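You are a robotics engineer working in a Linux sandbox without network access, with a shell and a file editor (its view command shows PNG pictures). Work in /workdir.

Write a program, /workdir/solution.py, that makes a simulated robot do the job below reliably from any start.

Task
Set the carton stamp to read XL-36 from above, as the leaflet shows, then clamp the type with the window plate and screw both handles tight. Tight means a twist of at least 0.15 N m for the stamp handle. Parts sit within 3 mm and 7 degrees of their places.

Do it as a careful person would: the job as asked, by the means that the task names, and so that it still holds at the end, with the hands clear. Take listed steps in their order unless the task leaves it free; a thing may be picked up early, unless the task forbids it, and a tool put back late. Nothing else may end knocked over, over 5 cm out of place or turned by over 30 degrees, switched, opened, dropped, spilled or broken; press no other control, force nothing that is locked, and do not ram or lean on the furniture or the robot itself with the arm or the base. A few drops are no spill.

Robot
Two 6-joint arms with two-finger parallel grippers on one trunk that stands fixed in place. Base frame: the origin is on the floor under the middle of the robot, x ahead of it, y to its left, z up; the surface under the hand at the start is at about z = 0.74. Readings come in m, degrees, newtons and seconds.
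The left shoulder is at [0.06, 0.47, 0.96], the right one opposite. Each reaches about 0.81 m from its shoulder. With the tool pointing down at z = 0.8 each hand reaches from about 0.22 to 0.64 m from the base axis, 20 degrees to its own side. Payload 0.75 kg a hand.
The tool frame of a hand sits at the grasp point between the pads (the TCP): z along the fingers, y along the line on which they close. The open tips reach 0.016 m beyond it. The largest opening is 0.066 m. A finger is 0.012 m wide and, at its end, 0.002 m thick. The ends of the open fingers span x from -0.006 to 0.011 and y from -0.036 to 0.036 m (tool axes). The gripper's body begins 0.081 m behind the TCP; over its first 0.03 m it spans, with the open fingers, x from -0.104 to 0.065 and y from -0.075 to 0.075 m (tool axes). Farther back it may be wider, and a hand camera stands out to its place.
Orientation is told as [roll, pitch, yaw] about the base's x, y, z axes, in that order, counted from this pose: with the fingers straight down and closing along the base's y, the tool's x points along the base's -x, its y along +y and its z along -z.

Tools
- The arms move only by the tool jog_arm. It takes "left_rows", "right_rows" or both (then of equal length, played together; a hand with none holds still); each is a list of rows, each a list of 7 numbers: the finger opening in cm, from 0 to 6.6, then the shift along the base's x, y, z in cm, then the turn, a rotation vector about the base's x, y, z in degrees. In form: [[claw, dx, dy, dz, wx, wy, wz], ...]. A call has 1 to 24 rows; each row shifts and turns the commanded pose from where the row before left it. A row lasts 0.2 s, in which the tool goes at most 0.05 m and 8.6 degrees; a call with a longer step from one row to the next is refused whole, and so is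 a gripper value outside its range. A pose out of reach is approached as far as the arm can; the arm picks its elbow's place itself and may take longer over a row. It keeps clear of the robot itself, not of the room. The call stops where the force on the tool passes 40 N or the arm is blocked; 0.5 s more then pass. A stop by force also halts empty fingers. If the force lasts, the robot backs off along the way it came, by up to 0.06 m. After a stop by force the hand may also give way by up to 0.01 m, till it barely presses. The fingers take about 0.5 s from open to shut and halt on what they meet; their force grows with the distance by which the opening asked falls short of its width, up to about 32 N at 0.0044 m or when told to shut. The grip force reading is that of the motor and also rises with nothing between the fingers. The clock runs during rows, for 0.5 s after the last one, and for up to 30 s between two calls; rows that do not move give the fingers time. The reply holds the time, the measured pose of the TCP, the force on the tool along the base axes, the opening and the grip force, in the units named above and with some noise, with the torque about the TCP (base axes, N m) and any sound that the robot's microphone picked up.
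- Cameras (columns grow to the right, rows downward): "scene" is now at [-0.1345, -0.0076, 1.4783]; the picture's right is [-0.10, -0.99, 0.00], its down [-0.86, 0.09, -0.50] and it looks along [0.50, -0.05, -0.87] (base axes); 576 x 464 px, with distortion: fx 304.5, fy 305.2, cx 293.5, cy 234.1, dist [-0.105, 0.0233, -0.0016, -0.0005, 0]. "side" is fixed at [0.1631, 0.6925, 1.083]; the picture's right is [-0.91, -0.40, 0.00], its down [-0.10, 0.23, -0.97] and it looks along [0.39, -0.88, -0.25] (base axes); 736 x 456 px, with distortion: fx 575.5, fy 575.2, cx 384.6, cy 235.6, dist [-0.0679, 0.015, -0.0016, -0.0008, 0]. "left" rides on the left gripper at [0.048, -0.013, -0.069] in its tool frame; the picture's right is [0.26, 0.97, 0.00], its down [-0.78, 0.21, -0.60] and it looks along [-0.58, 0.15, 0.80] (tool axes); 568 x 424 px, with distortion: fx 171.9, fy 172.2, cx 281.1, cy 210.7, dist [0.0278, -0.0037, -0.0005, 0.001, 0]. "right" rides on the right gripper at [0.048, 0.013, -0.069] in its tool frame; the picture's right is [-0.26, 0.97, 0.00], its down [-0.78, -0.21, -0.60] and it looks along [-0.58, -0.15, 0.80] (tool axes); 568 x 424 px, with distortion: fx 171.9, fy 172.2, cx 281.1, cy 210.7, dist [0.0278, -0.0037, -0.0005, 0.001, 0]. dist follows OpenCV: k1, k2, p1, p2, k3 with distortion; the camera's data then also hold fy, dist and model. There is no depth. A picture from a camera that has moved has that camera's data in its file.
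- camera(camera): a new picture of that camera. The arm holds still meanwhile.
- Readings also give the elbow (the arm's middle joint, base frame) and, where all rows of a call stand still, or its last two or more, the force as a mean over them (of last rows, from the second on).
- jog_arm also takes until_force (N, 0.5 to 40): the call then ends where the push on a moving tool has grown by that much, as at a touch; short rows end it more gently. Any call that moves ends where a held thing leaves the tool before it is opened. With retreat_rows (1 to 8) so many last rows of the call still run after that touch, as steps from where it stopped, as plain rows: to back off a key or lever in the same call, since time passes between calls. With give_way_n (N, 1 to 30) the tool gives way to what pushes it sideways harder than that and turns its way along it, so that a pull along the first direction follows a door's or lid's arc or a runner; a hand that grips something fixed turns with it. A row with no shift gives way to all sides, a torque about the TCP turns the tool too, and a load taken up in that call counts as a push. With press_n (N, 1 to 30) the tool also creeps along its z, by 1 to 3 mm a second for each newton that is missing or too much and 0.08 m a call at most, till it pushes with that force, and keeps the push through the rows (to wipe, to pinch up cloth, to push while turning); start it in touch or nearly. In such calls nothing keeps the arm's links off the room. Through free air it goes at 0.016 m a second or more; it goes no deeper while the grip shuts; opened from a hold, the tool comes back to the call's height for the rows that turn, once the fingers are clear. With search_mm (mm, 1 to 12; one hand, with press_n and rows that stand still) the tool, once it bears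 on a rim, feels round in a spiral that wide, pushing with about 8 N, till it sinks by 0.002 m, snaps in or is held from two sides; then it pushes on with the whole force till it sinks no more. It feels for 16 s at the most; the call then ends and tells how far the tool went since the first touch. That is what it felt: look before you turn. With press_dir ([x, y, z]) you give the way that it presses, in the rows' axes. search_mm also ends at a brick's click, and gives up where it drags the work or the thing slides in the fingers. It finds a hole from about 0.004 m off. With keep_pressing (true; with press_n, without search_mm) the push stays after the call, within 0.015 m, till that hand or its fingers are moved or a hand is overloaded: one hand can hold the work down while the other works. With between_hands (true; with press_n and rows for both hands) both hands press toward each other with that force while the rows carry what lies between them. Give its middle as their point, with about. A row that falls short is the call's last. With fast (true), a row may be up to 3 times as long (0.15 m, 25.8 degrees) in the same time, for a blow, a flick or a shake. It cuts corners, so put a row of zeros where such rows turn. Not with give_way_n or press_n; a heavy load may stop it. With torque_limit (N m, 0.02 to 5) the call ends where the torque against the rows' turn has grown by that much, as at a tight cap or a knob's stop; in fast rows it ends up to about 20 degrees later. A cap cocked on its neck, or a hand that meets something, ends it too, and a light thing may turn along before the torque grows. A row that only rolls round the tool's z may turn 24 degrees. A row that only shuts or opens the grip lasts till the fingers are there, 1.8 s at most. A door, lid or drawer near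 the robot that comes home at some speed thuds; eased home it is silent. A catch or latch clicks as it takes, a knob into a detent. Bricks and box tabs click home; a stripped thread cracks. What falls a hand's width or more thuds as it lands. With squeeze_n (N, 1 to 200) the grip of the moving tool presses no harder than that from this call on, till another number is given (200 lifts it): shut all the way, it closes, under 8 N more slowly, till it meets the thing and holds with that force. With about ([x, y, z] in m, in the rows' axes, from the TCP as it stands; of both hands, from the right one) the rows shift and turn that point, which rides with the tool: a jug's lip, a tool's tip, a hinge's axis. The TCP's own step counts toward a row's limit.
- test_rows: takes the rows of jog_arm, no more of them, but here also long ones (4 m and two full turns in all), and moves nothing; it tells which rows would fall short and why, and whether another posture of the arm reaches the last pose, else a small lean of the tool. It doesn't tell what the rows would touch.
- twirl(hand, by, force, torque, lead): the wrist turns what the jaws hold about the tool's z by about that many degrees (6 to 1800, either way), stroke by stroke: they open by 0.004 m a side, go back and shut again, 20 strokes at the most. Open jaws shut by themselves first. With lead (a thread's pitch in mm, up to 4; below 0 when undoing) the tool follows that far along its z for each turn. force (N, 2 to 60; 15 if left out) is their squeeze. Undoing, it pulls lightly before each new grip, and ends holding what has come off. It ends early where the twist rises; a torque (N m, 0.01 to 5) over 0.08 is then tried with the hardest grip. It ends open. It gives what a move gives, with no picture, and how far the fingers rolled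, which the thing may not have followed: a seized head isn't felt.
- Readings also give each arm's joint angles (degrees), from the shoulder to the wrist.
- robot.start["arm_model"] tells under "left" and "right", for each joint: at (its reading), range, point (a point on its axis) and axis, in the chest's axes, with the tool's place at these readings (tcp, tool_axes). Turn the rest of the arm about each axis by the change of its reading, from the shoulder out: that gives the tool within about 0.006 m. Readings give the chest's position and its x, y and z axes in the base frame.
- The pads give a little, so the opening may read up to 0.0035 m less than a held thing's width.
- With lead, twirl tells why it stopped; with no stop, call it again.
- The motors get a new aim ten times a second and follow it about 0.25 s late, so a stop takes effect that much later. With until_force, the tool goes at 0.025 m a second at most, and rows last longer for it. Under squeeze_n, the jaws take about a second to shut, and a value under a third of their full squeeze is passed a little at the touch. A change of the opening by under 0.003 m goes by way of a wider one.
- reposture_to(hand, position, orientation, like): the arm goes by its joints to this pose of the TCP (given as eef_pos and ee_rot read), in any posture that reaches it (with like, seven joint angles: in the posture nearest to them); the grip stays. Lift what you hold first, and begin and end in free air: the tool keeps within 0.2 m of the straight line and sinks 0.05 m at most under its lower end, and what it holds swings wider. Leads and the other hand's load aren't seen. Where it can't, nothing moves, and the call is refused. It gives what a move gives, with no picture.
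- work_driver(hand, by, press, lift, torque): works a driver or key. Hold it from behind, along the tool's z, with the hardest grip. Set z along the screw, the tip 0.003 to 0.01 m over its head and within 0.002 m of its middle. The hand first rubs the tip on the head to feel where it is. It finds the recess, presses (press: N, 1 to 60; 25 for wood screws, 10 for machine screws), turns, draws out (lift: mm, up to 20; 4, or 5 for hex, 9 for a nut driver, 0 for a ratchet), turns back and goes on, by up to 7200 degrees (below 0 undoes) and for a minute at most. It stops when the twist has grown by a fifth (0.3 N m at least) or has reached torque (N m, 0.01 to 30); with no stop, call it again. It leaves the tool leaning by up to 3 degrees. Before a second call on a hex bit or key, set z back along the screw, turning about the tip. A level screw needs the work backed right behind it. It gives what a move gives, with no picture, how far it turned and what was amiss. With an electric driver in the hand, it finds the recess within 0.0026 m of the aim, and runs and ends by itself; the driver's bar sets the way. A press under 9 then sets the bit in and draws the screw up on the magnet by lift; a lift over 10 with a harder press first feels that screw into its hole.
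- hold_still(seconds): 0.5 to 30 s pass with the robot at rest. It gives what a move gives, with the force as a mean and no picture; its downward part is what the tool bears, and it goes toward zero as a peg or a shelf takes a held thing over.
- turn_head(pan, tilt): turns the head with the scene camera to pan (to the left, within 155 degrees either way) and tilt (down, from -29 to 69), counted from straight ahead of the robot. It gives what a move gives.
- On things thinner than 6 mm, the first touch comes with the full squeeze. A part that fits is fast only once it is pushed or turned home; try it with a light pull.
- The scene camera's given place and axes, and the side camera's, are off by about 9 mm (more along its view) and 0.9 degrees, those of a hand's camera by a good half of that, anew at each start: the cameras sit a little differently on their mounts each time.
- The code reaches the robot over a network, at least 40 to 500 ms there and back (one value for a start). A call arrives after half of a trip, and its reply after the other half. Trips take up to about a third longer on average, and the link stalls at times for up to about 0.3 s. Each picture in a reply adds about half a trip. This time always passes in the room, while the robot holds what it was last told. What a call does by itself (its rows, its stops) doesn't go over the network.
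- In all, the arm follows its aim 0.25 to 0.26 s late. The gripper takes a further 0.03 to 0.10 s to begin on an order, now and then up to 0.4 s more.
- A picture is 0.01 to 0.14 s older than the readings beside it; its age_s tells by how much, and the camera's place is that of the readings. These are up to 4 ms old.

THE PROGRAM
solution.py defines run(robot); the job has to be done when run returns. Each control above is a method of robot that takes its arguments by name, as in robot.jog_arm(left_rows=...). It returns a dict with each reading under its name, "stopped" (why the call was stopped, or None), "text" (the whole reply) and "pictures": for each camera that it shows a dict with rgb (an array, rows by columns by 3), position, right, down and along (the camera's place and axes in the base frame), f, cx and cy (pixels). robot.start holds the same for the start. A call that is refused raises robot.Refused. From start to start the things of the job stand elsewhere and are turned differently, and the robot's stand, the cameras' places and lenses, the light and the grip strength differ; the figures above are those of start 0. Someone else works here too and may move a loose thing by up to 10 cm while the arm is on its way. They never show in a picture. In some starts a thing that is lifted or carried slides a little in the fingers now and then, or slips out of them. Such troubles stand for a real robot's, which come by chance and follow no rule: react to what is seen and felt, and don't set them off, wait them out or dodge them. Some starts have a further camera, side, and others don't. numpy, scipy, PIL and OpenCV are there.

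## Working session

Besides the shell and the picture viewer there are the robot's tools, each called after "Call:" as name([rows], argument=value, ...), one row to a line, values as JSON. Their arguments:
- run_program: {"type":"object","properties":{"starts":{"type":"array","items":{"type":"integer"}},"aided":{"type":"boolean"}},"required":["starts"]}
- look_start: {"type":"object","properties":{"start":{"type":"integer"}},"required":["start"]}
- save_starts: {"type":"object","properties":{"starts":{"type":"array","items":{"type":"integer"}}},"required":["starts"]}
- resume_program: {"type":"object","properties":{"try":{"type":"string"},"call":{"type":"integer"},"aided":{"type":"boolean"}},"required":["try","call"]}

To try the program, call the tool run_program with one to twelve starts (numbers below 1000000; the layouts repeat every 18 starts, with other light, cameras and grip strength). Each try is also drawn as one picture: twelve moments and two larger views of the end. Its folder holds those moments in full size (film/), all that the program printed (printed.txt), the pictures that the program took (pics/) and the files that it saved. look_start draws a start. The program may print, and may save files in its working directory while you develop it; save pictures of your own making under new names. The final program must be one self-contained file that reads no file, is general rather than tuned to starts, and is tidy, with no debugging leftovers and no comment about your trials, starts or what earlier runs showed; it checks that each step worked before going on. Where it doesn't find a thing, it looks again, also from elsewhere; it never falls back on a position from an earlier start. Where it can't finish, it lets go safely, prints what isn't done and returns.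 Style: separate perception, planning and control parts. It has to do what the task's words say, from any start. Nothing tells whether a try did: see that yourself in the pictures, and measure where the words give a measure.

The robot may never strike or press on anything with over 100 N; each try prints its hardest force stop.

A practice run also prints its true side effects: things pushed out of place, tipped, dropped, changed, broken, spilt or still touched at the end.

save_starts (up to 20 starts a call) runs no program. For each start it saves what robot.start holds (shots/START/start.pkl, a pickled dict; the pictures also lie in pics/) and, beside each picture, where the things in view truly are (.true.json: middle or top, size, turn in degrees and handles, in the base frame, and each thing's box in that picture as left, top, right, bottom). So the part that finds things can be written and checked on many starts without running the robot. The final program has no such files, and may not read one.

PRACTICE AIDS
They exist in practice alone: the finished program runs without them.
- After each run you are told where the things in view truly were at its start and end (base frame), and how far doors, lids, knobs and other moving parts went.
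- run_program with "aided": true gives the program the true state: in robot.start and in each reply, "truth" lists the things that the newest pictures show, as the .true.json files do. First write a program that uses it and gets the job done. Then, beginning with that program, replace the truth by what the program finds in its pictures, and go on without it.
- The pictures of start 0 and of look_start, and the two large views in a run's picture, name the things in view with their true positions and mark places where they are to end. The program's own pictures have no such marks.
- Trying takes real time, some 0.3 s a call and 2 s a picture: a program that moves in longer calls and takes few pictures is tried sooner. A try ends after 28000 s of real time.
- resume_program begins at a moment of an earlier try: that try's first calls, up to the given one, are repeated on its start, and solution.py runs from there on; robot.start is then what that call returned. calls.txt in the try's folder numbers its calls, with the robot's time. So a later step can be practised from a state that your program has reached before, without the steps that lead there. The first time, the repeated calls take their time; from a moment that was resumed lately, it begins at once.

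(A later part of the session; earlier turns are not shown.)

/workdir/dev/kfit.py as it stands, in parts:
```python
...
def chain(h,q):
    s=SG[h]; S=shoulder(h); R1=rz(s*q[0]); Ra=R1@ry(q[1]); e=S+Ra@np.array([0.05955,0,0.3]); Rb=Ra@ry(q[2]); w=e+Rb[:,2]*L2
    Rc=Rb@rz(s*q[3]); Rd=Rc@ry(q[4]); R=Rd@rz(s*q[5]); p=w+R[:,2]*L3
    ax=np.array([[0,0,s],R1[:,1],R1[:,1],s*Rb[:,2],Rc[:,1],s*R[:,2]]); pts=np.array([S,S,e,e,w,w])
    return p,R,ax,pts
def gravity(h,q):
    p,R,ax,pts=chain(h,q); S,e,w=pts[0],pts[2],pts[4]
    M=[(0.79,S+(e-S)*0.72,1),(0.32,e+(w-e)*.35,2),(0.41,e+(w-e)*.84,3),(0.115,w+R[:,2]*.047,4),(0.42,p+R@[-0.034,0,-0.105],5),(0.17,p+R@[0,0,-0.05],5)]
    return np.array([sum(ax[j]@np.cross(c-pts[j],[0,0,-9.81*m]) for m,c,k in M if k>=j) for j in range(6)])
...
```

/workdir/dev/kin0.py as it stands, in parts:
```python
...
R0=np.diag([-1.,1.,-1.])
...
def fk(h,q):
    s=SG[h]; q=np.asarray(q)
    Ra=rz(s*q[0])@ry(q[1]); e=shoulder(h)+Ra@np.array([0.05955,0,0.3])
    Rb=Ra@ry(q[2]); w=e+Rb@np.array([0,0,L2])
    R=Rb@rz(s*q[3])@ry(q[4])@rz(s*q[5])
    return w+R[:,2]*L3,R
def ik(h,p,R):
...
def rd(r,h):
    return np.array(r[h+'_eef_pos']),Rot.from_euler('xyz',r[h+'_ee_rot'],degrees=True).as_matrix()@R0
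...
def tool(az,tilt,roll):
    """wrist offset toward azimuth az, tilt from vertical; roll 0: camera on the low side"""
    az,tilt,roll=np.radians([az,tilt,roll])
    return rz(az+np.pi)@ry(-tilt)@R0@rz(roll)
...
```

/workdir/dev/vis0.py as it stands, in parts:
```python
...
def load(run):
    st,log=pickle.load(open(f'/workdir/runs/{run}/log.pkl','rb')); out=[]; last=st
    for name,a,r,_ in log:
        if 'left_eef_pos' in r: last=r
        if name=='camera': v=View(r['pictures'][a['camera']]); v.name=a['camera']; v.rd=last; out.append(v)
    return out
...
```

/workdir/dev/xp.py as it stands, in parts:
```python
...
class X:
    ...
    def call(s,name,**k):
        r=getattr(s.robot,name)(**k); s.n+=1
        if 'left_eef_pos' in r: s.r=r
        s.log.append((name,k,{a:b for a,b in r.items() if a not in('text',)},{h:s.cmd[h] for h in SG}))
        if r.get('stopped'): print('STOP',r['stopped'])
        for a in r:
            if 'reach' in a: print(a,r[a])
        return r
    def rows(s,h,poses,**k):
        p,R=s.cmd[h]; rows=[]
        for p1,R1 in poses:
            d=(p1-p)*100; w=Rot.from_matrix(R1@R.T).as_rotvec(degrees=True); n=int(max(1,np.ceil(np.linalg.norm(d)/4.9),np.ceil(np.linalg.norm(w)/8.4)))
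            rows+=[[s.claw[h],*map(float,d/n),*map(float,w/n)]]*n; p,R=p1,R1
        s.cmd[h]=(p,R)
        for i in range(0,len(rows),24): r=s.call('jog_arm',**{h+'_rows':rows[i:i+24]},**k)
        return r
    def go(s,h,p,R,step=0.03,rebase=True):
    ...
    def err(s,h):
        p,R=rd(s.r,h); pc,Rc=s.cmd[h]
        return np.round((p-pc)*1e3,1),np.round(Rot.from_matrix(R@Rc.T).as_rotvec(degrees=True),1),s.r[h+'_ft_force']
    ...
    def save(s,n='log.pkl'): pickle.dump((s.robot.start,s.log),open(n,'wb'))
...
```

View /workdir/tmp/a.png

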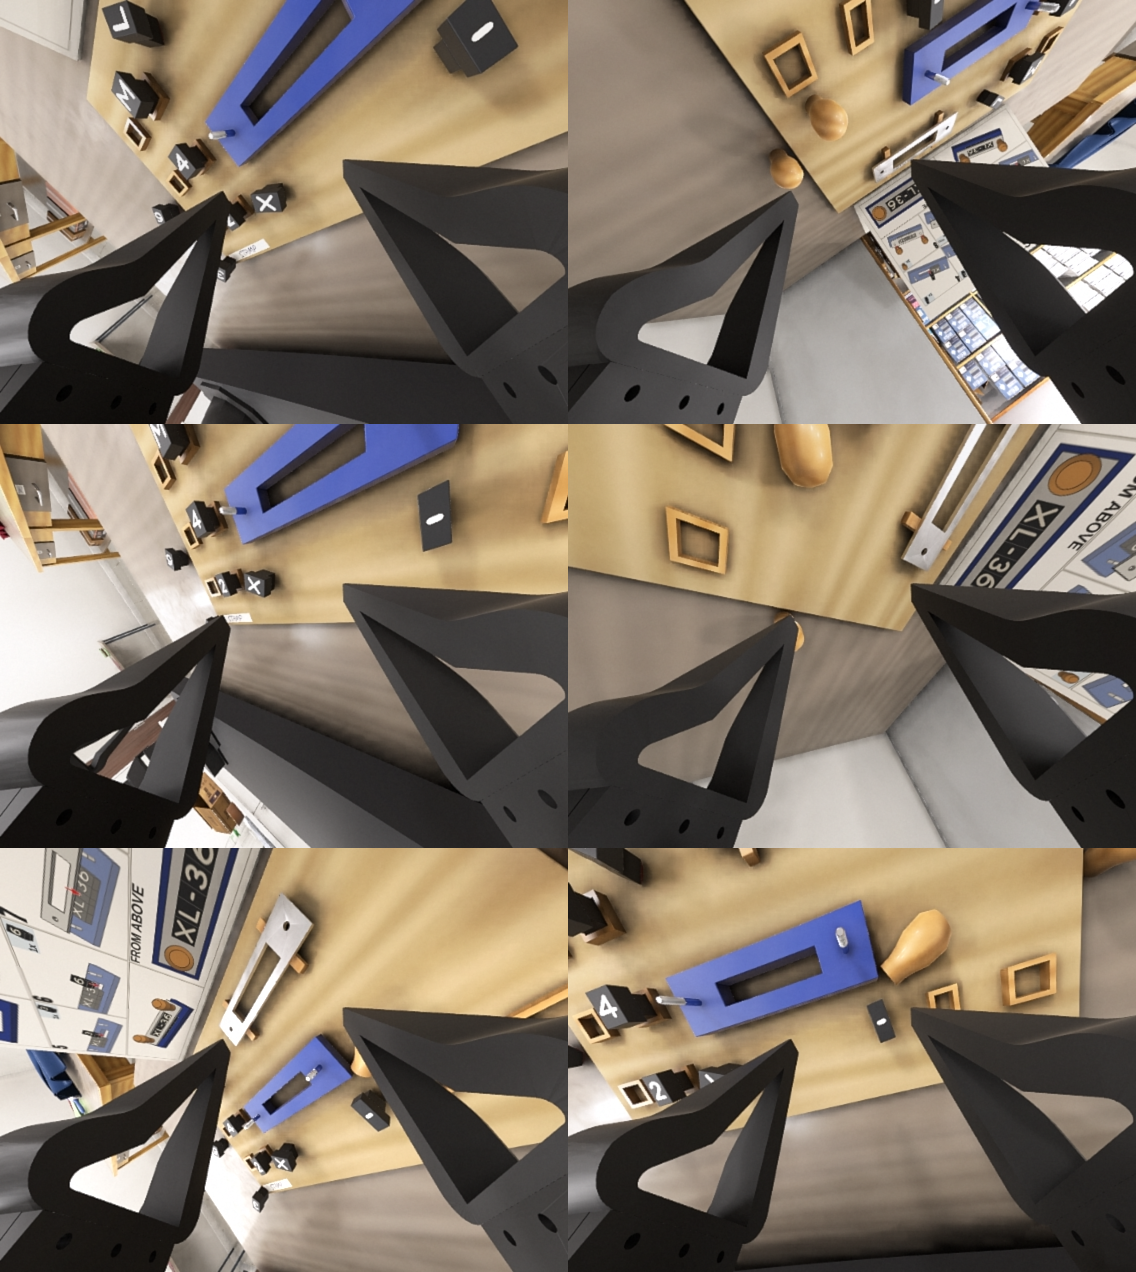

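```bash
cd /workdir; python - <<'E'
import sys; sys.path.insert(0,'dev')
from kin0 import *
import pickle
np.set_printoptions(precision=3,suppress=True,linewidth=200)
st,log=pickle.load(open('runs/008_start0/log.pkl','rb'))
for n,k,r,c in log[3:34]:
    print(n,round(r['time'],2),r['right_eef_pos'],r['right_ee_rot'],r['right_joint angles'],r['right_elbow'],r['right_ft_force'],r['right_torque'])
print(st.keys()); print(st['text'][:1500]); print(st['arm_model']['right'])
E
cat runs/008_start0/calls.txt | head -8 | cut -c1-300; ls runs/008_start0
```

```text
jog_arm 8.0 [0.5182, -0.0409, 0.8407] [0.0, 27.2, -89.5] [36.3, 54.1, 0.0, 49.3, 24.8, 62.2, 116.9] [0.2838, -0.305, 1.0881] [2.4, -0.1, 2.8] [-0.2, 0.12, 0.09]
jog_arm 8.7 [0.5181, -0.0409, 0.8404] [-0.1, 27.2, -89.6] [36.3, 54.1, 0.0, 49.3, 24.8, 62.2, 116.9] [0.2838, -0.305, 1.0881] [2.0, 0.8, 2.4] [-0.17, 0.13, 0.08]
jog_arm 9.5 [0.5181, -0.041, 0.8402] [-0.1, 27.2, -89.6] [36.3, 54.1, 0.0, 49.3, 24.9, 62.2, 116.9] [0.2838, -0.305, 1.0881] [1.1, 0.9, 2.8] [-0.2, 0.14, 0.13]
jog_arm 10.3 [0.5179, -0.041, 0.84] [-0.1, 27.2, -89.6] [36.3, 54.1, 0.0, 49.4, 24.9, 62.2, 116.9] [0.2838, -0.305, 1.0881] [0.8, 0.4, 2.0] [-0.15, 0.1, 0.09]
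jog_arm 11.2 [0.5179, -0.041, 0.8397] [-0.1, 27.2, -89.6] [36.3, 54.1, 0.0, 49.4, 24.9, 62.2, 116.9] [0.2838, -0.305, 1.0881] [0.9, 0.8, 2.4] [-0.12, 0.1, 0.08]
jog_arm 12.1 [0.5192, -0.0414, 0.8395] [0.4, 27.1, -89.3] [36.3, 54.1, 0.0, 49.4, 24.6, 61.8, 116.7] [0.2838, -0.3048, 1.0871] [5.1, 5.1, 0.6] [-0.19, 0.11, 0.09]
jog_arm 12.9 [0.5196, -0.0411, 0.8396] [0.6, 27.2, -89.2] [36.3, 54.1, 0.0, 49.4, 24.7, 61.6, 116.6] [0.284, -0.3049, 1.0879] [7.4, 5.4, -0.3] [-0.18, 0.08, 0.11]
jog_arm 13.7 [0.5196, -0.0411, 0.8396] [0.6, 27.2, -89.2] [36.3, 54.1, 0.0, 49.4, 24.7, 61.6, 116.6] [0.284, -0.3049, 1.0879] [7.2, 5.8, 0.3] [-0.18, 0.08, 0.09]
jog_arm 14.4 [0.5195, -0.0412, 0.8395] [0.6, 27.2, -89.2] [36.3, 54.1, 0.0, 49.5, 24.7, 61.6, 116.6] [0.284, -0.3049, 1.0879] [6.5, 5.5, 0.4] [-0.19, 0.14, 0.1]
jog_arm 15.2 [0.5195, -0.0412, 0.8395] [0.5, 27.2, -89.2] [36.3, 54.1, 0.0, 49.5, 24.7, 61.6, 116.6] [0.284, -0.3049, 1.0879] [5.8, 4.6, 0.0] [-0.16, 0.1, 0.08]
jog_arm 16.0 [0.5194, -0.0412, 0.8395] [0.5, 27.2, -89.2] [36.3, 54.1, 0.0, 49.5, 24.7, 61.6, 116.6] [0.284, -0.3049, 1.0879] [6.3, 4.3, 0.3] [-0.19, 0.08, 0.1]
jog_arm 16.8 [0.5194, -0.0412, 0.8394] [0.5, 27.2, -89.2] [36.3, 54.1, 0.0, 49.5, 24.7, 61.6, 116.6] [0.284, -0.3049, 1.0879] [5.3, 3.6, 0.1] [-0.15, 0.05, 0.1]
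hold_still 17.9 [0.5194, -0.0412, 0.8394] [0.5, 27.2, -89.3] [36.3, 54.1, 0.0, 49.5, 24.7, 61.6, 116.6] [0.284, -0.3049, 1.0879] [6.1, 3.6, 0.1] [-0.16, 0.07, 0.1]
hold_still 18.9 [0.5193, -0.0412, 0.8394] [0.5, 27.2, -89.3] [36.3, 54.1, 0.0, 49.5, 24.7, 61.6, 116.6] [0.284, -0.3049, 1.0879] [5.0, 3.6, 0.6] [-0.16, 0.07, 0.05]
hold_still 20.0 [0.5193, -0.0412, 0.8394] [0.5, 27.2, -89.3] [36.3, 54.1, 0.0, 49.6, 24.7, 61.6, 116.6] [0.284, -0.3049, 1.0879] [4.5, 3.9, -0.6] [-0.12, 0.07, 0.06]
hold_still 21.1 [0.5193, -0.0412, 0.8393] [0.5, 27.2, -89.3] [36.3, 54.1, 0.0, 49.6, 24.7, 61.6, 116.6] [0.284, -0.3049, 1.0879] [4.3, 2.6, -0.1] [-0.17, 0.02, 0.07]
hold_still 24.6 [0.5192, -0.0412, 0.8393] [0.5, 27.2, -89.3] [36.3, 54.1, 0.0, 49.6, 24.7, 61.6, 116.6] [0.284, -0.3049, 1.0879] [3.9, 3.1, -0.4] [-0.1, 0.02, 0.05]
hold_still 28.2 [0.5192, -0.0412, 0.8394] [0.5, 27.2, -89.3] [36.3, 54.1, 0.0, 49.6, 24.7, 61.5, 116.6] [0.284, -0.3049, 1.0879] [3.3, 2.7, 0.5] [-0.1, -0.01, 0.02]
hold_still 31.8 [0.5191, -0.0412, 0.8394] [0.5, 27.3, -89.3] [36.3, 54.0, 0.0, 49.7, 24.7, 61.5, 116.6] [0.284, -0.3049, 1.0879] [1.8, 1.8, -0.5] [-0.06, 0.0, 0.04]
hold_still 35.4 [0.5191, -0.0412, 0.8395] [0.5, 27.3, -89.3] [36.3, 54.0, 0.0, 49.7, 24.8, 61.5, 116.6] [0.284, -0.3049, 1.0879] [2.2, 1.9, 0.3] [-0.05, 0.02, 0.03]
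jog_arm 37.0 [0.5193, -0.0423, 0.8365] [0.8, 27.0, -89.0] [36.3, 54.0, 0.0, 50.1, 24.5, 61.0, 116.2] [0.284, -0.3049, 1.0879] [-0.3, 0.4, 0.3] [-0.02, -0.11, -0.02]
jog_arm 38.3 [0.519, -0.0425, 0.8313] [0.8, 26.7, -89.1] [36.4, 54.4, 0.0, 50.4, 24.3, 60.5, 116.3] [0.2839, -0.3049, 1.086] [-4.8, -3.4, -1.4] [0.16, -0.09, -0.12]
jog_arm 39.7 [0.5182, -0.0434, 0.8218] [0.7, 26.1, -89.3] [36.5, 55.1, 0.0, 50.8, 24.0, 59.8, 116.4] [0.2851, -0.303, 1.0831] [10.5, 7.7, -0.6] [-0.05, 0.19, 0.09]
jog_arm 41.1 [0.5192, -0.0435, 0.8212] [1.4, 26.2, -88.6] [36.5, 54.9, 0.0, 51.2, 23.9, 59.1, 115.7] [0.2849, -0.303, 1.084] [11.3, 8.4, -0.9] [-0.19, 0.11, 0.09]
jog_arm 42.5 [0.5211, -0.0432, 0.8228] [2.4, 26.5, -88.2] [36.5, 54.6, 0.0, 51.6, 23.8, 58.3, 115.4] [0.284, -0.304, 1.0851] [11.2, 7.4, -0.7] [-0.14, 0.14, 0.06]
jog_arm 44.0 [0.5224, -0.0434, 0.8253] [3.3, 26.6, -87.7] [36.5, 54.0, 0.0, 52.3, 23.6, 57.4, 115.0] [0.2832, -0.3051, 1.0879] [-4.8, -3.4, -0.8] [0.15, -0.11, -0.06]
jog_arm 45.4 [0.5249, -0.043, 0.8295] [4.4, 26.7, -87.3] [36.6, 53.5, 0.0, 52.5, 23.3, 56.8, 115.0] [0.2819, -0.305, 1.0899] [9.9, 7.0, -1.2] [0.05, 0.13, 0.05]
jog_arm 46.7 [0.5241, -0.0446, 0.8251] [4.5, 26.4, -87.0] [36.6, 53.7, 0.0, 53.1, 23.1, 56.3, 114.6] [0.2819, -0.305, 1.0899] [-8.7, -6.5, -0.3] [0.06, -0.18, -0.07]
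jog_arm 48.1 [0.523, -0.0468, 0.82] [4.4, 26.0, -87.1] [36.6, 53.6, 0.0, 54.0, 22.9, 55.6, 114.4] [0.2819, -0.305, 1.0899] [-5.5, -5.3, -2.2] [0.18, -0.1, -0.1]
jog_arm 49.6 [0.5226, -0.0481, 0.8181] [4.7, 25.6, -86.9] [36.6, 53.6, 0.0, 54.4, 22.5, 55.4, 114.3] [0.2819, -0.305, 1.0899] [-3.4, -2.4, -1.5] [-0.07, -0.08, 0.02]
jog_arm 51.0 [0.5214, -0.0497, 0.8135] [4.6, 25.3, -86.9] [36.6, 53.6, 0.0, 55.3, 22.4, 54.8, 114.1] [0.2819, -0.305, 1.0899] [-8.1, -4.9, -0.7] [0.06, -0.07, -0.05]
dict_keys(['stopped', 'text', 'time', 'left_eef_pos', 'left_ee_rot', 'left_ft_force', 'left_torque', 'left_width', 'left_finger_force', 'left_joint angles', 'left_elbow', 'right_eef_pos', 'right_ee_rot', 'right_ft_force', 'right_torque', 'right_width', 'right_finger_force', 'right_joint angles', 'right_elbow', 'chest position', 'chest axes', 'head pan, tilt', 'truth', 'pictures', 'arm_model'])
time: 0.0
left_eef_pos: [0.3913, 0.1435, 0.9654]
left_ee_rot: [0.6, 0.7, -0.2]
left_ft_force: [0.6, -0.7, 0.3]
left_torque: [-0.01, 0.04, -0.01]
left_width: 0.066
left_finger_force: 0.1
left_joint angles: [44.6, 23.1, 0.0, 76.0, 0.1, 81.9, 44.3]
left_elbow: [0.183, 0.349, 1.2129]
right_eef_pos: [0.3271, -0.1325, 1.0534]
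right_ee_rot: [-0.6, 0.6, 0.3]
right_ft_force: [-0.7, 0.4, -0.2]
right_torque: [0.02, -0.02, -0.02]
right_width: 0.066
right_finger_force: 0.1
right_joint angles: [51.6, 14.8, 0.0, 71.7, 0.1, 94.4, 51.2]
right_elbow: [0.143, -0.3649, 1.235]
chest position: [-0.0001, -0.0, 0.9599]
chest axes: [[1.0, -0.0002, 0.0], [0.0002, 1.0, 0.0], [0.0, 0.0, 1.0]]
head pan, tilt: [-6.0, 60.1]
{'at': [51.61, 14.79, 0.0, 71.74, 0.12, 94.35, 51.25], 'range': [[-175.0, 175.0], [-104.0, 70.0], [0.0, 0.0], [2.0, 178.0], [-175.0, 175.0], [-105.0, 126.0], [-175.0, 175.0]], 'point': [[0.06, -0.47, -0.048], [0.06, -0.47, 0.0], [0.06, -0.47, 0.0], [0.1433, -0.3649, 0.2749], [0.2673, -0.2084, 0.287], [0.3293, -0.1302, 0.293], [0.3281, -0.1313, 0.1883]], 'axis': [[0.0, 0.0, 1.0], [-0.7838, 0.6211, 0.0], [0.0, 0.0, 0.0], [-0.7838, 0.6211, 0.0], [0.6199, 0.7823, 0.0606], [-0.7838, 0.621, 0.0021], [-0.0112, -0.0107, -0.9999]], 'slides': [False, False, False, False, False, False, False], 'tcp': [0.3271, -0.1323, 0.0933], 'tool_axes': [[-0.9999, -0.0056, 0.0104], [-0.0057, 0.9999, -0.0106], [-0.0104, -0.0107, -0.9999]]}
1 2.6 s jog_arm
2 6.2 s jog_arm
3 7.2 s jog_arm
4 8.0 s jog_arm
5 8.7 s jog_arm
6 9.5 s jog_arm
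7 10.3 s jog_arm
8 11.2 s jog_arm
calls.txt
film
film.png
log.pkl
pics
printed.txt
solution.py
```

```bash
cd /workdir; cat tmp/geo8.py; cat tmp/geo5.py | head -60; python - <<'E'
import pickle,numpy as np
g=pickle.load(open('tmp/geo.pkl','rb')); print(type(g), g if not isinstance(g,dict) else {k:np.round(v,4) for k,v in g.items()})
E
```

```text
import sys; sys.path.insert(0,'/workdir/dev')
from vis0 import *
from kfit import *
np.set_printoptions(precision=2,suppress=True,linewidth=160)
vs=[v for v in load('005_start0') if v.name in('left','right')]
for i,(v,(R,t)) in enumerate(zip(vs,pickle.load(open('/workdir/tmp/poses3.pkl','rb')))):
    v.R,v.t=R,t; v.q=qread(v); v.g=gravity(v.name,v.q)
def pred(h,v,x):
    q=v.q+x[:6]+x[12:18]*v.g+x[18:24]*np.tanh(v.g/.02)+x[33:39]*np.sin(v.q)+x[39:45]*np.cos(v.q)+x[45:51]*v.q; s=SG[h]
    Ra=rv([x[27],x[28],0])@rz(s*q[0])@ry(q[1]); e=shoulder(h)+x[24:27]+Ra@np.array([0.05955,0,0.3])*(1+x[29]); Rb=Ra@ry(q[2]); w=e+Rb[:,2]*L2*(1+x[30])
    Rd=Rb@rz(s*q[3])@ry(q[4])@rv([x[31],x[32],0]); R=Rd@rz(s*q[5]); tc,Rc=cam_nom(h)
    return R@rv(x[9:12])@Rc,w+R[:,2]*L3+R@(tc+x[6:9])
base=np.r_[SIG['all'],[1e-9]*24]; base[12:24]=1e-9
def S(**k):
    s=base.copy()
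    for a,b in dict(grav=(12,[1e-9,.3*D,.5*D,2*D,2*D,4*D]),play=(18,[1e-9]*3+[D]*3),tilt=(27,[D,D]),len=(29,[.01,.01]),bend=(31,[D,1e-9]),ecc=(33,[D]*12),gain=(45,[.02]*6)).items():
        if a in k: s[b[0]:b[0]+len(b[1])]=b[1]
    return s
for h in SG:
  for ks in ([],['grav'],['tilt'],['len'],['bend'],['ecc'],['gain'],['tilt','len'],['tilt','grav'],['tilt','grav','len','bend','ecc','play']):
    sig=S(**{k:1 for k in ks}); W=[v for v in vs if v.name==h]; act=sig>1e-8
    def full(y): x=np.zeros(len(sig)); x[act]=y*sig[act]; return x
    def res(y):
        o=[]
        for v in W:
            R,t=pred(h,v,full(y)); o.append(np.r_[(t-v.t)/.3e-3,Rot.from_matrix(R@v.R.T).as_rotvec(degrees=True)/0.06])
        return np.r_[np.concatenate(o),y]
    r=least_squares(res,np.zeros(act.sum()),loss='soft_l1'); e=res(r.x)[:6*len(W)].reshape(-1,6)*[.3,.3,.3,.06,.06,.06]; x=full(r.x)
    print(h,ks,round(r.cost,1),np.median(abs(e),0),'camz',round(x[8]*1e3,1),'base',x[24:27]*1e3,x[27:29]/D,x[29:31]*100)
import sys; sys.path.insert(0,'/workdir/dev')
from vis0 import *
vs=[v for v in load('005_start0') if v.name in('left','right')]; finger_free(vs)
O=np.array([.52,-.02,.751])
for v,(R,t) in zip(vs,pickle.load(open('/workdir/tmp/poses3.pkl','rb'))): v.R,v.t=R,t
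def vert(c,zr,wr,n,s=8000,sel=None):
    c=np.array(c); L=[]
    for i,v in enumerate(vs):
        if sel and i not in sel: continue
        m=c+[0,0,(zr[0]+zr[1])/2]; C=v.cam(m); d=v.t-m
        if v.ok(v.pix(C),C,15): L.append((np.hypot(d[0],d[1])/(d@d)*np.linalg.norm(C)/C[2],i))
    out=[]
    for _,i in sorted(L)[::-1][:n]:
        v=vs[i]; d=v.t-c; u=np.array([-d[1],d[0],0]); u/=np.linalg.norm(u)
        Z,U=np.meshgrid(np.arange(zr[1],zr[0],-1/s),np.arange(-wr,wr,1/s),indexing='ij'); P=c+U[...,None]*u+Z[...,None]*[0,0,1]
        im=cv2.remap(v.rgb,v.proj(P).astype(np.float32),None,cv2.INTER_CUBIC)[...,::-1].copy()
        for z in np.arange(0,.06,.005):
            for uu in np.arange(-.02,.021,.005): cv2.circle(im,(int((uu+wr)*s),int((zr[1]-z)*s)),1,(0,0,255),-1)
        cv2.putText(im,f'{i} el{np.degrees(np.arctan2(d[2]-.03,np.hypot(d[0],d[1]))):.0f}',(2,14),0,.45,(0,255,0),1); out.append(im)
    return np.hstack(out)
a=np.hstack([vert(O+[0,.07,0],(.012,.055),.01,5),vert(O+[0,-.07,0],(.012,.055),.01,5)])
b=vert([.525,-.284,.74],(-.005,.058),.025,4)
def flat(c,hx,hy,n,s=8000):
    L=[]
    for i,v in enumerate(vs):
        C=v.cam(c); d=v.t-c
        if v.ok(v.pix(C),C,15): L.append((d[2]/(d@d)*np.linalg.norm(C)/C[2],i))
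    X,Y=np.meshgrid(np.arange(hx,-hx,-1/s),np.arange(hy,-hy,-1/s),indexing='ij'); out=[]
    for _,i in sorted(L)[::-1][:n]:
        im=cv2.remap(vs[i].rgb,vs[i].proj(np.stack([X,Y,0*X],-1)+c).astype(np.float32),None,cv2.INTER_CUBIC)[...,::-1].copy()
        for z in np.arange(-.01,.011,.005):
            for uu in np.arange(-.01,.011,.005): cv2.circle(im,(int((uu+hy)*s),int((hx-z)*s)),1,(0,0,255),-1)
        out.append(im)
    return np.hstack(out)
c=np.hstack([flat(O+[.12,0,.015],.01,.01,5),flat(O+[.12,-.14,.015],.01,.01,5)])
W=min(a.shape[1],b.shape[1],c.shape[1]); cv2.imwrite('/workdir/tmp/a.png',np.vstack([a[:,:W],b[:,:W],c[:,:W]]))
<class 'dict'> {'bx0': np.float64(-140.0), 'bx1': np.float64(180.0), 'by': np.float64(245.0), 'fx': np.float64(26.8523), 'fy': np.float64(89.9114), 'fh': np.float64(17.9917), 'sx': np.float64(10.4354), 'sy': np.float64(47.1538), 'so': np.float64(15.1132), 'si': np.float64(10.8426), 'sh': np.float64(8.308), 'swo': np.float64(5.0), 'swi': np.float64(1.0), 'sxa': np.float64(-65.1874), 'sxb': np.float64(14.8543), 'sxc': np.float64(94.9048), 'sya': np.float64(140.2339), 'syb': np.float64(205.1113), 'rx0': np.float64(84.9859), 'rx1': np.float64(154.9242), 'ry': np.float64(53.0038), 'rw': np.float64(4.9504), 'rh': np.float64(10.0449), 'lx0': np.float64(-135.439), 'lx1': np.float64(-119.0678), 'ly0': np.float64(144.9765), 'ly1': np.float64(236.255), 'px': np.float64(119.9273), 'py': np.float64(-69.9819), 'phx': np.float64(21.0876), 'phy': np.float64(85.125), 'pz': np.float64(15.1144), 'wx': np.float64(11.6819), 'wy': np.float64(47.0252), 'tl': np.float64(15.8228), 'th': np.float64(31.8428), 'tb': np.float64(18.0857), 'tsl': np.float64(9.8665), 'tsw': np.float64(-0.0402), 'Xx': np.float64(-74.2171), 'Xy': np.float64(78.9433), 'Xa': np.float64(155.1315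), 'Xw': np.float64(21.8293), 'Lx': np.float64(116.8719), 'Ly': np.float64(87.0889), 'La': np.float64(-37.7123), 'Lw': np.float64(17.7514), 'Dx': np.float64(-61.1872), 'Dy': np.float64(-83.1926), 'Da': np.float64(96.7232), 'Dw': np.float64(12.4443), 'T3x': np.float64(-131.1969), 'T3y': np.float64(237.0352), 'T3a': np.float64(41.3022), 'T3w': np.float64(18.6691), 'T6x': np.float64(-1.0287), 'T6y': np.float64(279.1768), 'T6a': np.float64(47.7675), 'T6w': np.float64(19.9446), 'T2x': np.float64(-65.1418), 'T2y': np.float64(140.0545), 'T2a': np.float64(-90.0339), 'T2w': np.float64(16.572), 'T4x': np.float64(14.8185), 'T4y': np.float64(140.0597), 'T4a': np.float64(-90.0322), 'T4w': np.float64(23.1022), 'Mx': np.float64(94.8589), 'My': np.float64(140.1196), 'Ma': np.float64(-90.0144), 'Mw': np.float64(24.7072), 'tz': np.float64(-10.995), 'sw0': np.float64(20.5153), 'sw1': np.float64(17.9987), 'sw2': np.float64(18.9734), 'sw3': np.float64(13.0159), 'sw4': np.float64(22.047)}
```

```bash
cd /workdir; cat > tmp/an3.py <<'E'
import sys; sys.path.insert(0,'/workdir/dev')
from kfit import *
import pickle
np.set_printoptions(precision=2,suppress=True,linewidth=220)
st,log=pickle.load(open('runs/008_start0/log.pkl','rb'))
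h='right'; U=[];T=[];G=[];Q=[]
for n,k,r,c in log[1:]:
    q=ik(h,*rd(r,h)); qc=ik(h,*c[h]); p,R,ax,pts=chain(h,q)
    J=np.c_[np.cross(ax,p-pts),ax]; tau=J@np.r_[r[h+'_ft_force'],r[h+'_torque']]
    U.append((qc-q)/D); T.append(tau); G.append(gravity(h,q)); Q.append(q/D)
    print(n[:4],U[-1],tau,(Q[-1]-Q[-2]) if len(Q)>1 else '')
print(G[-1])
E
python tmp/an3.py
```

```text
jog_ [-0.29 -0.71 -0.74  0.82  0.02  0.32] [ 0.79  1.96  4.14 -0.49  3.48 -0.06] 
jog_ [-0.19 -0.57 -0.34  0.58  0.19  0.34] [-0.08 -2.37 -1.89  0.25 -0.64 -0.02] [-0.1   1.96  3.3   1.35 -5.45 -2.68]
jog_ [-0.19 -0.58 -0.44  0.5   0.43  0.43] [-0.99 -1.75 -1.21 -0.12 -0.31 -0.02] [-0.01  0.02  0.1   0.08 -0.24 -0.08]
jog_ [-0.18 -0.62 -0.41  0.47  0.39  0.36] [-0.41 -1.54 -1.14  0.05 -0.31 -0.01] [-0.01  0.04 -0.02  0.03  0.03  0.06]
jog_ [-0.17 -0.62 -0.46  0.46  0.43  0.39] [ 0.07 -1.68 -1.09  0.13 -0.13 -0.05] [-0.01 -0.    0.05  0.01 -0.04 -0.03]
jog_ [-0.19 -0.59 -0.56  0.45  0.5   0.41] [-0.07 -1.18 -0.74  0.05 -0.07 -0.03] [ 0.01 -0.03  0.1   0.01 -0.07 -0.02]
jog_ [-0.19 -0.61 -0.58  0.44  0.53  0.43] [ 0.06 -1.49 -0.97  0.16 -0.16 -0.02] [ 0.    0.02  0.02  0.01 -0.04 -0.02]
jog_ [ 0.01 -1.33 -0.5   0.42  0.24  0.15] [ 0.25 -1.03 -1.77  0.23 -1.14 -0.03] [-0.01 -0.01  0.02 -0.28 -0.29 -0.15]
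jog_ [ 0.   -1.3  -0.58  0.39  0.46  0.26] [-0.58 -0.74 -2.    0.01 -1.55 -0.06] [ 0.01 -0.03  0.07  0.03 -0.22 -0.11]
jog_ [ 0.   -1.3  -0.58  0.39  0.46  0.26] [-0.33 -1.13 -2.22  0.13 -1.58 -0.04] [0. 0. 0. 0. 0. 0.]
jog_ [ 0.01 -1.26 -0.66  0.37  0.51  0.29] [-0.16 -1.05 -2.02  0.18 -1.38 -0.03] [-0.   -0.03  0.09  0.01 -0.05 -0.03]
jog_ [ 0.03 -1.35 -0.5   0.34  0.34  0.3 ] [-0.29 -0.72 -1.66  0.08 -1.22 -0.03] [-0.02  0.08 -0.16  0.04  0.17 -0.01]
jog_ [ 0.02 -1.32 -0.55  0.33  0.36  0.3 ] [-0.63 -0.93 -1.82 -0.02 -1.29 -0.05] [ 0.01 -0.02  0.05  0.   -0.02 -0.  ]
jog_ [ 0.02 -1.33 -0.55  0.33  0.37  0.31] [-0.52 -0.71 -1.49 -0.03 -1.09 -0.07] [ 0.    0.01  0.01  0.   -0.01 -0.01]
hold [ 0.01 -1.29 -0.62  0.35  0.45  0.21] [-0.86 -0.76 -1.63 -0.09 -1.21 -0.06] [ 0.01 -0.04  0.07 -0.02 -0.08  0.09]
hold [ 0.   -1.27 -0.67  0.34  0.47  0.22] [-0.44 -0.97 -1.59  0.04 -1.06 -0.01] [ 0.01 -0.02  0.05  0.   -0.02 -0.  ]
hold [ 0.   -1.27 -0.67  0.34  0.47  0.22] [-0.08 -0.21 -1.14  0.07 -0.96 -0.02] [0. 0. 0. 0. 0. 0.]
hold [ 0.   -1.28 -0.68  0.34  0.48  0.22] [-0.58 -0.42 -1.09 -0.13 -0.85 -0.05] [ 0.    0.01  0.01  0.   -0.01 -0.01]
hold [-0.   -1.25 -0.72  0.34  0.51  0.23] [-0.2  -0.28 -1.02  0.01 -0.85 -0.04] [ 0.01 -0.02  0.05  0.   -0.02 -0.  ]
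hold [-0.   -1.25 -0.72  0.34  0.49  0.22] [-0.16 -0.77 -1.18  0.06 -0.78 -0.02] [ 0.   -0.01 -0.01 -0.    0.01  0.01]
hold [ 0.02 -1.18 -0.88  0.21  0.62  0.33] [ 0.09  0.04 -0.42  0.01 -0.4  -0.04] [-0.02 -0.07  0.16  0.13 -0.12 -0.11]
hold [ 0.02 -1.17 -0.87  0.22  0.61  0.33] [-0.04 -0.49 -0.78  0.07 -0.51 -0.02] [ 0.   -0.01 -0.01 -0.    0.01  0.01]
jog_ [-0.01 -1.04 -0.86  0.42  0.36  0.29] [ 0.29 -0.26 -0.18  0.03 -0.08 -0.03] [ 0.01  0.06  0.38 -0.29 -0.42 -0.29]
jog_ [-0.09 -1.28 -0.69  0.35  0.42 -0.06] [ 0.37  1.46  1.81 -0.08  0.99  0.07] [ 0.09  0.37  0.21 -0.22 -0.47  0.06]
jog_ [-0.13 -1.51 -0.89  0.52  0.69 -0.11] [-0.86 -1.24 -3.01  0.24 -2.26  0.  ] [ 0.13  0.65  0.41 -0.4  -0.74  0.11]
jog_ [ 0.02 -1.54 -0.82  0.14  0.57  0.72] [-0.87 -1.19 -3.18  0.1  -2.44 -0.03] [-0.02 -0.09  0.34 -0.02 -0.62 -0.72]
jog_ [ 0.   -1.28 -1.08  0.16  1.    0.4 ] [-1.31 -1.21 -3.08  0.05 -2.35  0.01] [-0.   -0.41  0.61 -0.04 -1.05 -0.4 ]
jog_ [-0.01 -1.25 -1.04  0.32  0.66  0.34] [ 0.42  1.11  1.64 -0.07  0.98  0.01] [ 0.01 -0.51  0.56 -0.2  -0.72 -0.34]
jog_ [-0.04 -1.35 -0.62  0.54  0.54 -0.02] [-0.92 -0.75 -2.66  0.2  -2.14  0.02] [ 0.04 -0.46  0.14 -0.42 -0.61  0.02]
jog_ [ 0.02 -0.95 -1.19  0.19  0.46  0.5 ] [ 0.61  1.47  2.8  -0.26  1.86 -0.01] [-0.02  0.04  0.71 -0.09 -0.54 -0.5 ]
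jog_ [ 0.02 -1.34 -1.17  0.29  0.51  0.14] [-0.23  2.25  2.62 -0.32  1.29  0.06] [-0.02  0.01  0.87 -0.18 -0.58 -0.14]
jog_ [-0.06 -1.17 -0.81  0.54  0.38  0.04] [ 0.34  1.5   1.63 -0.26  0.84 -0.06] [ 0.06 -0.15  0.58 -0.44 -0.45 -0.04]
jog_ [-0.   -1.39 -0.81  0.17  0.42  0.22] [ 1.09  1.72  2.76 -0.07  1.75  0.02] [ 0.    0.07  0.7  -0.08 -0.49 -0.22]
jog_ [ 0.   -1.28 -0.63  0.46  0.52 -0.05] [-0.98 -0.91 -2.83  0.07 -2.08  0.  ] [-0.   -0.05 -0.03 -0.36 -0.59  0.05]
jog_ [-0.08 -1.34 -0.6   0.44  0.71 -0.05] [-0.79 -0.8  -2.49  0.03 -1.79 -0.04] [ 0.08  0.02 -0.12 -0.35 -0.78  0.05]
jog_ [ 0.   -1.3  -0.58  0.35  0.55  0.01] [-1.54 -1.1  -2.8  -0.06 -2.01 -0.02] [-0.   -0.03 -0.25 -0.26 -0.63 -0.01]
jog_ [-0.22 -1.32 -0.42  0.37  0.17  0.08] [-0.73 -0.97 -1.94 -0.11 -1.27 -0.09] [ 0.31 -0.01 -0.06 -0.28 -0.26 -0.08]
jog_ [-0.22 -1.33 -0.46  0.3   0.16  0.26] [-0.37 -0.26 -1.44 -0.02 -1.13 -0.06] [ 0.37 -0.   -0.02 -0.22 -0.25 -0.26]
jog_ [-0.02 -1.33 -0.54  0.23  0.11  0.18] [ 0.58  0.43  0.57 -0.04  0.46 -0.05] [-0.07  0.    0.06 -0.15 -0.2  -0.18]
jog_ [-0.01 -1.39 -0.34  0.7   0.21 -0.23] [-0.74 -0.46 -1.2  -0.06 -0.82 -0.03] [-0.14  0.06 -0.14 -0.62 -0.3   0.23]
jog_ [ 0.01 -1.24 -0.64  0.3   0.38  0.17] [-0.13  0.29  0.16  0.01  0.01  0.01] [-0.01 -0.09  0.16 -0.23 -0.38 -0.17]
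jog_ [-0.02 -1.33 -0.55  0.45  0.12 -0.2 ] [-0.36  0.18 -0.33 -0.01 -0.32  0.  ] [ 0.02 -0.    0.07 -0.39 -0.04  0.2 ]
jog_ [ 0.   -1.42 -0.25  0.45 -0.41  0.08] [ 1.2   1.39  2.81 -0.08  1.99 -0.04] [-0.    0.1  -0.23 -0.39  0.61 -0.08]
jog_ [-0.01 -1.25 -0.69  0.07  0.82  0.14] [-0.55 -1.03 -2.1   0.18 -1.34  0.08] [ 0.01 -0.08  0.21 -0.01 -1.   -0.14]
jog_ [ 0.01 -1.31 -0.44  0.22  0.5   0.03] [-0.49 -0.89 -2.17  0.14 -1.44  0.02] [-0.01 -0.02 -0.04 -0.17 -0.79 -0.03]
jog_ [ 0.02 -1.35 -0.47  0.47  0.67 -0.1 ] [-0.23  0.4  -0.79  0.11 -0.95  0.08] [-0.02  0.02 -0.01 -0.42 -1.08  0.1 ]
jog_ [-0.01 -1.32 -0.52  0.18  0.28  0.04] [ 0.03  1.    0.92 -0.15  0.43 -0.02] [ 0.01 -0.01  0.03 -0.05 -0.39 -0.04]
jog_ [ 0.   -1.32 -0.49  0.16  0.01  0.02] [ 0.12  0.86  0.19  0.02 -0.06  0.02] [-0.   -0.01  0.    0.06 -0.12 -0.02]
jog_ [-0.01 -1.33 -0.46  0.29  0.28  0.07] [-0.39 -0.2  -1.08  0.1  -0.77  0.06] [ 0.01 -0.   -0.02  0.06 -0.4  -0.07]
jog_ [-0.02 -1.37 -0.39  0.69  0.22 -0.17] [-0.09  0.36 -0.83  0.14 -0.72  0.07] [ 0.02  0.04 -0.1  -0.74 -0.34  0.17]
jog_ [-0.01 -1.31 -0.69  0.37  0.36  0.32] [-0.23  1.12  1.3  -0.13  0.57  0.02] [ 0.01 -0.02  0.21 -0.51 -0.49 -0.32]
jog_ [ 0.01 -1.37 -0.38  0.61  0.11  0.37] [-0.08  1.64  2.42 -0.31  1.36 -0.05] [-0.01  0.03 -0.1  -0.88 -0.24 -0.37]
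[ 0.    8.91  3.48 -0.03  0.22  0.04]
```

```bash
cd /workdir; cat > solution.py <<'E'
import sys; sys.path.insert(0,'/workdir/dev')
from xp import *
from kfit import gravity
np.set_printoptions(precision=2,suppress=True,linewidth=200)
D=np.radians(1)
def run(robot):
    x=X(robot); rng=np.random.default_rng(int(robot.start['left_eef_pos'][0]*1e4))
    def repo(h,p,R):
        e=Rot.from_matrix(R@R0).as_euler('xyz',degrees=True)
        x.cmd[h]=(np.array(p),R)
        r=x.call('reposture_to',hand=h,position=list(map(float,p)),orientation=list(map(float,e)))
        print(r['time'],x.err(h)); return r
    r=repo('left',[0.3,0.42,1.0],R0); print(r['text'][:300])
    h='right'; repo(h,[0.33,-0.2,0.98],R0)
    for i in range(14):
        while True:
            P=np.array([rng.uniform(.3,.58),rng.uniform(-.4,.05),rng.uniform(.9,.96)]); R=tool(rng.uniform(0,360),rng.uniform(0,35),rng.choice([0,180])); q=ik(h,P,R)
            if q is not None and q[2]>40*D and q[1]<65*D and abs(q[5])<150*D and 20*D<q[4]<118*D: break
        x.go(h,P,R,rebase=False); x.rows(h,[x.cmd[h]]*2)
        for k in range(2):
            s=rng.choice([-1,1],6)*[1.5,3,2.5,2,2,2]*D
            x.rows(h,[fk(h,q+s)]*3); x.rows(h,[fk(h,q-s)]*3)
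        if i%5==4: repo(h,P,R)
    x.save()
E
```

```text
(no output)
```

Call:
run_program(starts=[0,1,2], aided=true)

```text
start 0: the program ran to its end; ended at 143 s after 90 calls; force stops 0; side effects: none; picture: runs/009_start0/film.png
truly, at the start (base frame, m): letter x type middle [0.446, 0.059, 0.767], turned 155.0 degrees; letter l type middle [0.637, 0.067, 0.767], turned -38.0 degrees; dash type middle [0.459, -0.103, 0.767], turned 97.0 degrees; figure three type middle [0.389, 0.217, 0.767], turned 41.0 degrees; figure six type middle [0.519, 0.259, 0.756], turned 48.0 degrees; window plate middle [0.64, -0.09, 0.763], turned -90.0 degrees; stamp handle middle [0.525, -0.284, 0.764], turned -86.0 degrees; stamp handle middle [0.493, -0.22, 0.775], turned 104.0 degrees; figure two type middle [0.455, 0.12, 0.767], turned -90.0 degrees; figure four type middle [0.535, 0.12, 0.767], turned -90.0 degrees; stamp frame middle [0.52, -0.02, 0.775], turned -90.0 degrees; letter m type middle [0.615, 0.12, 0.767], turned -90.0 degrees; stamp board middle [0.54, -0.02, 0.75], turned -90.0 degrees
truly, at the end (base frame, m): letter x type middle [0.446, 0.059, 0.767], turned 155.0 degrees; letter l type middle [0.637, 0.067, 0.767], turned -38.0 degrees; dash type middle [0.459, -0.103, 0.767], turned 97.0 degrees; figure three type middle [0.389, 0.217, 0.767], turned 41.0 degrees; figure six type middle [0.519, 0.259, 0.756], turned 48.0 degrees; window plate middle [0.64, -0.09, 0.763], turned -90.0 degrees; stamp handle middle [0.525, -0.284, 0.764], turned -86.0 degrees; stamp handle middle [0.493, -0.22, 0.775], turned 104.0 degrees; stamp frame middle [0.52, -0.02, 0.775], turned -90.0 degrees; stamp board middle [0.54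, -0.02, 0.75], turned -90.0 degrees; figure two type middle [0.455, 0.12, 0.767], turned -90.0 degrees; figure four type middle [0.535, 0.12, 0.767], turned -90.0 degrees
1.7 (array([-0.3, -0.6, -4. ]), array([ 0.2,  0.9, -0.2]), [7.4, -1.7, 2.1])
time: 1.7
left_eef_pos: [0.2997, 0.4194, 0.996]
left_ee_rot: [0.2, 0.9, -0.2]
left_ft_force: [7.4, -1.7, 2.1]
left_torque: [0.1, 0.21, 0.0]
left_width: 0.066
left_finger_force: 0.0
left_joint angles: [11.9, -19.5, 0.0, 122.4, 0.0, 78.0, 11.7]
left_elbow: [0.0171, 0.4792, 1.263]
right_eef_pos: [0.327
3.0 (array([-0.6,  0.3, -9.7]), array([-1.1,  1.2,  0.1]), [7.5, 7.2, 0.0])
55.4 (array([ 0.5, -0.1, -1.4]), array([-0.1,  0.2, -0.3]), [0.5, -0.1, 2.9])
103.5 (array([ 0.4,  0.8, -7.7]), array([-0.8,  0.8,  0.5]), [7.5, 5.2, -1.8])

start 1: the program ran to its end; ended at 172 s after 95 calls; force stops 0; side effects: none; picture: runs/009_start1/film.png
truly, at the start (base frame, m): letter x type middle [0.4, -0.032, 0.767], turned 131.0 degrees; letter l type middle [0.647, 0.207, 0.756], turned -127.0 degrees; dash type middle [0.389, -0.121, 0.767], turned -47.0 degrees; figure three type middle [0.46, 0.225, 0.756], turned -32.0 degrees; figure six type middle [0.409, 0.173, 0.767], turned 100.0 degrees; window plate middle [0.64, -0.14, 0.763], turned -90.0 degrees; stamp handle middle [0.577, -0.222, 0.775], turned 111.0 degrees; stamp handle middle [0.292, -0.239, 0.755], turned -16.0 degrees; stamp frame middle [0.52, -0.07, 0.775], turned -90.0 degrees; stamp board middle [0.54, -0.07, 0.75], turned -90.0 degrees; figure two type middle [0.455, 0.07, 0.767], turned -90.0 degrees; figure four type middle [0.535, 0.07, 0.767], turned -90.0 degrees; letter m type middle [0.615, 0.07, 0.767], turned -90.0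 degrees
truly, at the end (base frame, m): letter x type middle [0.4, -0.032, 0.767], turned 131.0 degrees; letter l type middle [0.647, 0.207, 0.756], turned -127.0 degrees; dash type middle [0.389, -0.121, 0.767], turned -47.0 degrees; figure three type middle [0.46, 0.225, 0.756], turned -32.0 degrees; figure six type middle [0.409, 0.173, 0.767], turned 100.0 degrees; window plate middle [0.64, -0.14, 0.763], turned -90.0 degrees; stamp handle middle [0.577, -0.222, 0.775], turned 111.0 degrees; stamp handle middle [0.292, -0.239, 0.755], turned -16.0 degrees; stamp frame middle [0.52, -0.07, 0.775], turned -90.0 degrees; stamp board middle [0.54, -0.07, 0.75], turned -90.0 degrees; stamp leaflet middle [0.82, -0.121, 0.873], turned -90.0 degrees; figure two type middle [0.455, 0.07, 0.767], turned -90.0 degrees
2.1 (array([-0.5, -1.5, -4. ]), array([0. , 1.1, 0. ]), [7.0, -1.7, 2.5])
time: 2.1
left_eef_pos: [0.2995, 0.4185, 0.996]
left_ee_rot: [0.0, 1.1, 0.0]
left_ft_force: [7.0, -1.7, 2.5]
left_torque: [-0.05, 0.29, 0.05]
left_width: 0.066
left_finger_force: 0.1
left_joint angles: [11.9, -19.4, 0.0, 122.3, 0.3, 78.2, 11.8]
left_elbow: [0.017, 0.479, 1.2629]
right_eef_pos: [0.36
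3.1 (array([ 0.7, -1. , -9.8]), array([-1.1,  1.2,  0.2]), [7.8, 8.8, 0.8])
60.4 (array([-3.8, -3. , -7.8]), array([-0.6,  1.3, -0.1]), [-10.6, -8.0, -0.1])
130.1 (array([-4. , -3.9, -6.1]), array([-0.7,  0.8,  0.3]), [-7.9, -4.3, -0.2])

start 2: the program ran to its end; ended at 172 s after 91 calls; force stops 0; side effects: none; picture: runs/009_start2/film.png
truly, at the start (base frame, m): letter x type middle [0.389, -0.068, 0.767], turned 73.0 degrees; letter l type middle [0.415, -0.145, 0.767], turned 13.0 degrees; dash type middle [0.357, -0.116, 0.756], turned -45.0 degrees; figure three type middle [0.658, 0.15, 0.756], turned 171.0 degrees; figure six type middle [0.385, 0.15, 0.756], turned -85.0 degrees; window plate middle [0.64, -0.19, 0.763], turned -90.0 degrees; stamp handle middle [0.383, 0.009, 0.775], turned 72.0 degrees; stamp handle middle [0.393, -0.235, 0.775], turned -10.0 degrees; figure two type middle [0.455, 0.02, 0.767], turned -90.0 degrees; figure four type middle [0.535, 0.02, 0.767], turned -90.0 degrees; letter m type middle [0.615, 0.02, 0.767], turned -90.0 degrees; stamp frame middle [0.52, -0.12, 0.775], turned -90.0 degrees; stamp board middle [0.54, -0.12, 0.75], turned -90.0 degrees
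truly, at the end (base frame, m): letter x type middle [0.389, -0.068, 0.767], turned 73.0 degrees; letter l type middle [0.415, -0.145, 0.767], turned 13.0 degrees; dash type middle [0.357, -0.116, 0.756], turned -45.0 degrees; figure three type middle [0.658, 0.15, 0.756], turned 171.0 degrees; figure six type middle [0.385, 0.15, 0.756], turned -85.0 degrees; window plate middle [0.64, -0.19, 0.763], turned -90.0 degrees; stamp handle middle [0.383, 0.009, 0.775], turned 72.0 degrees; stamp handle middle [0.393, -0.235, 0.775], turned -10.0 degrees; stamp frame middle [0.52, -0.12, 0.775], turned -90.0 degrees; stamp board middle [0.54, -0.12, 0.75], turned -90.0 degrees; stamp leaflet middle [0.819, -0.119, 0.873], turned -91.0 degrees; figure four type middle [0.535, 0.02, 0.767], turned -90.0 degrees; letter m type middle [0.615, 0.02, 0.767], turned -90.0 degrees; figure two type middle [0.455, 0.02, 0.767], turned -90.0 degrees
1.9 (array([ 0.7, -0.4, -3.5]), array([ 0.3,  0.9, -0.2]), [7.7, -1.9, 3.0])
time: 1.9
left_eef_pos: [0.3007, 0.4196, 0.9965]
left_ee_rot: [0.3, 0.9, -0.2]
left_ft_force: [7.7, -1.9, 3.0]
left_torque: [0.13, 0.22, -0.02]
left_width: 0.066
left_finger_force: 0.1
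left_joint angles: [11.9, -19.4, 0.0, 122.2, -0.1, 78.1, 11.7]
left_elbow: [0.0171, 0.4791, 1.2631]
right_eef_pos: 
3.4 (array([ -0.6,   0.8, -10. ]), array([-1.3,  1.3, -0.1]), [8.5, 8.9, 0.6])
69.2 (array([-0.3, -0.9, -1.2]), array([-0.1,  0.5, -0.2]), [1.4, 2.1, 4.2])
128.0 (array([ -4.9,  -3. , -17.5]), array([-1.7,  1.9,  0.1]), [-0.3, 0.3, -5.8])
```

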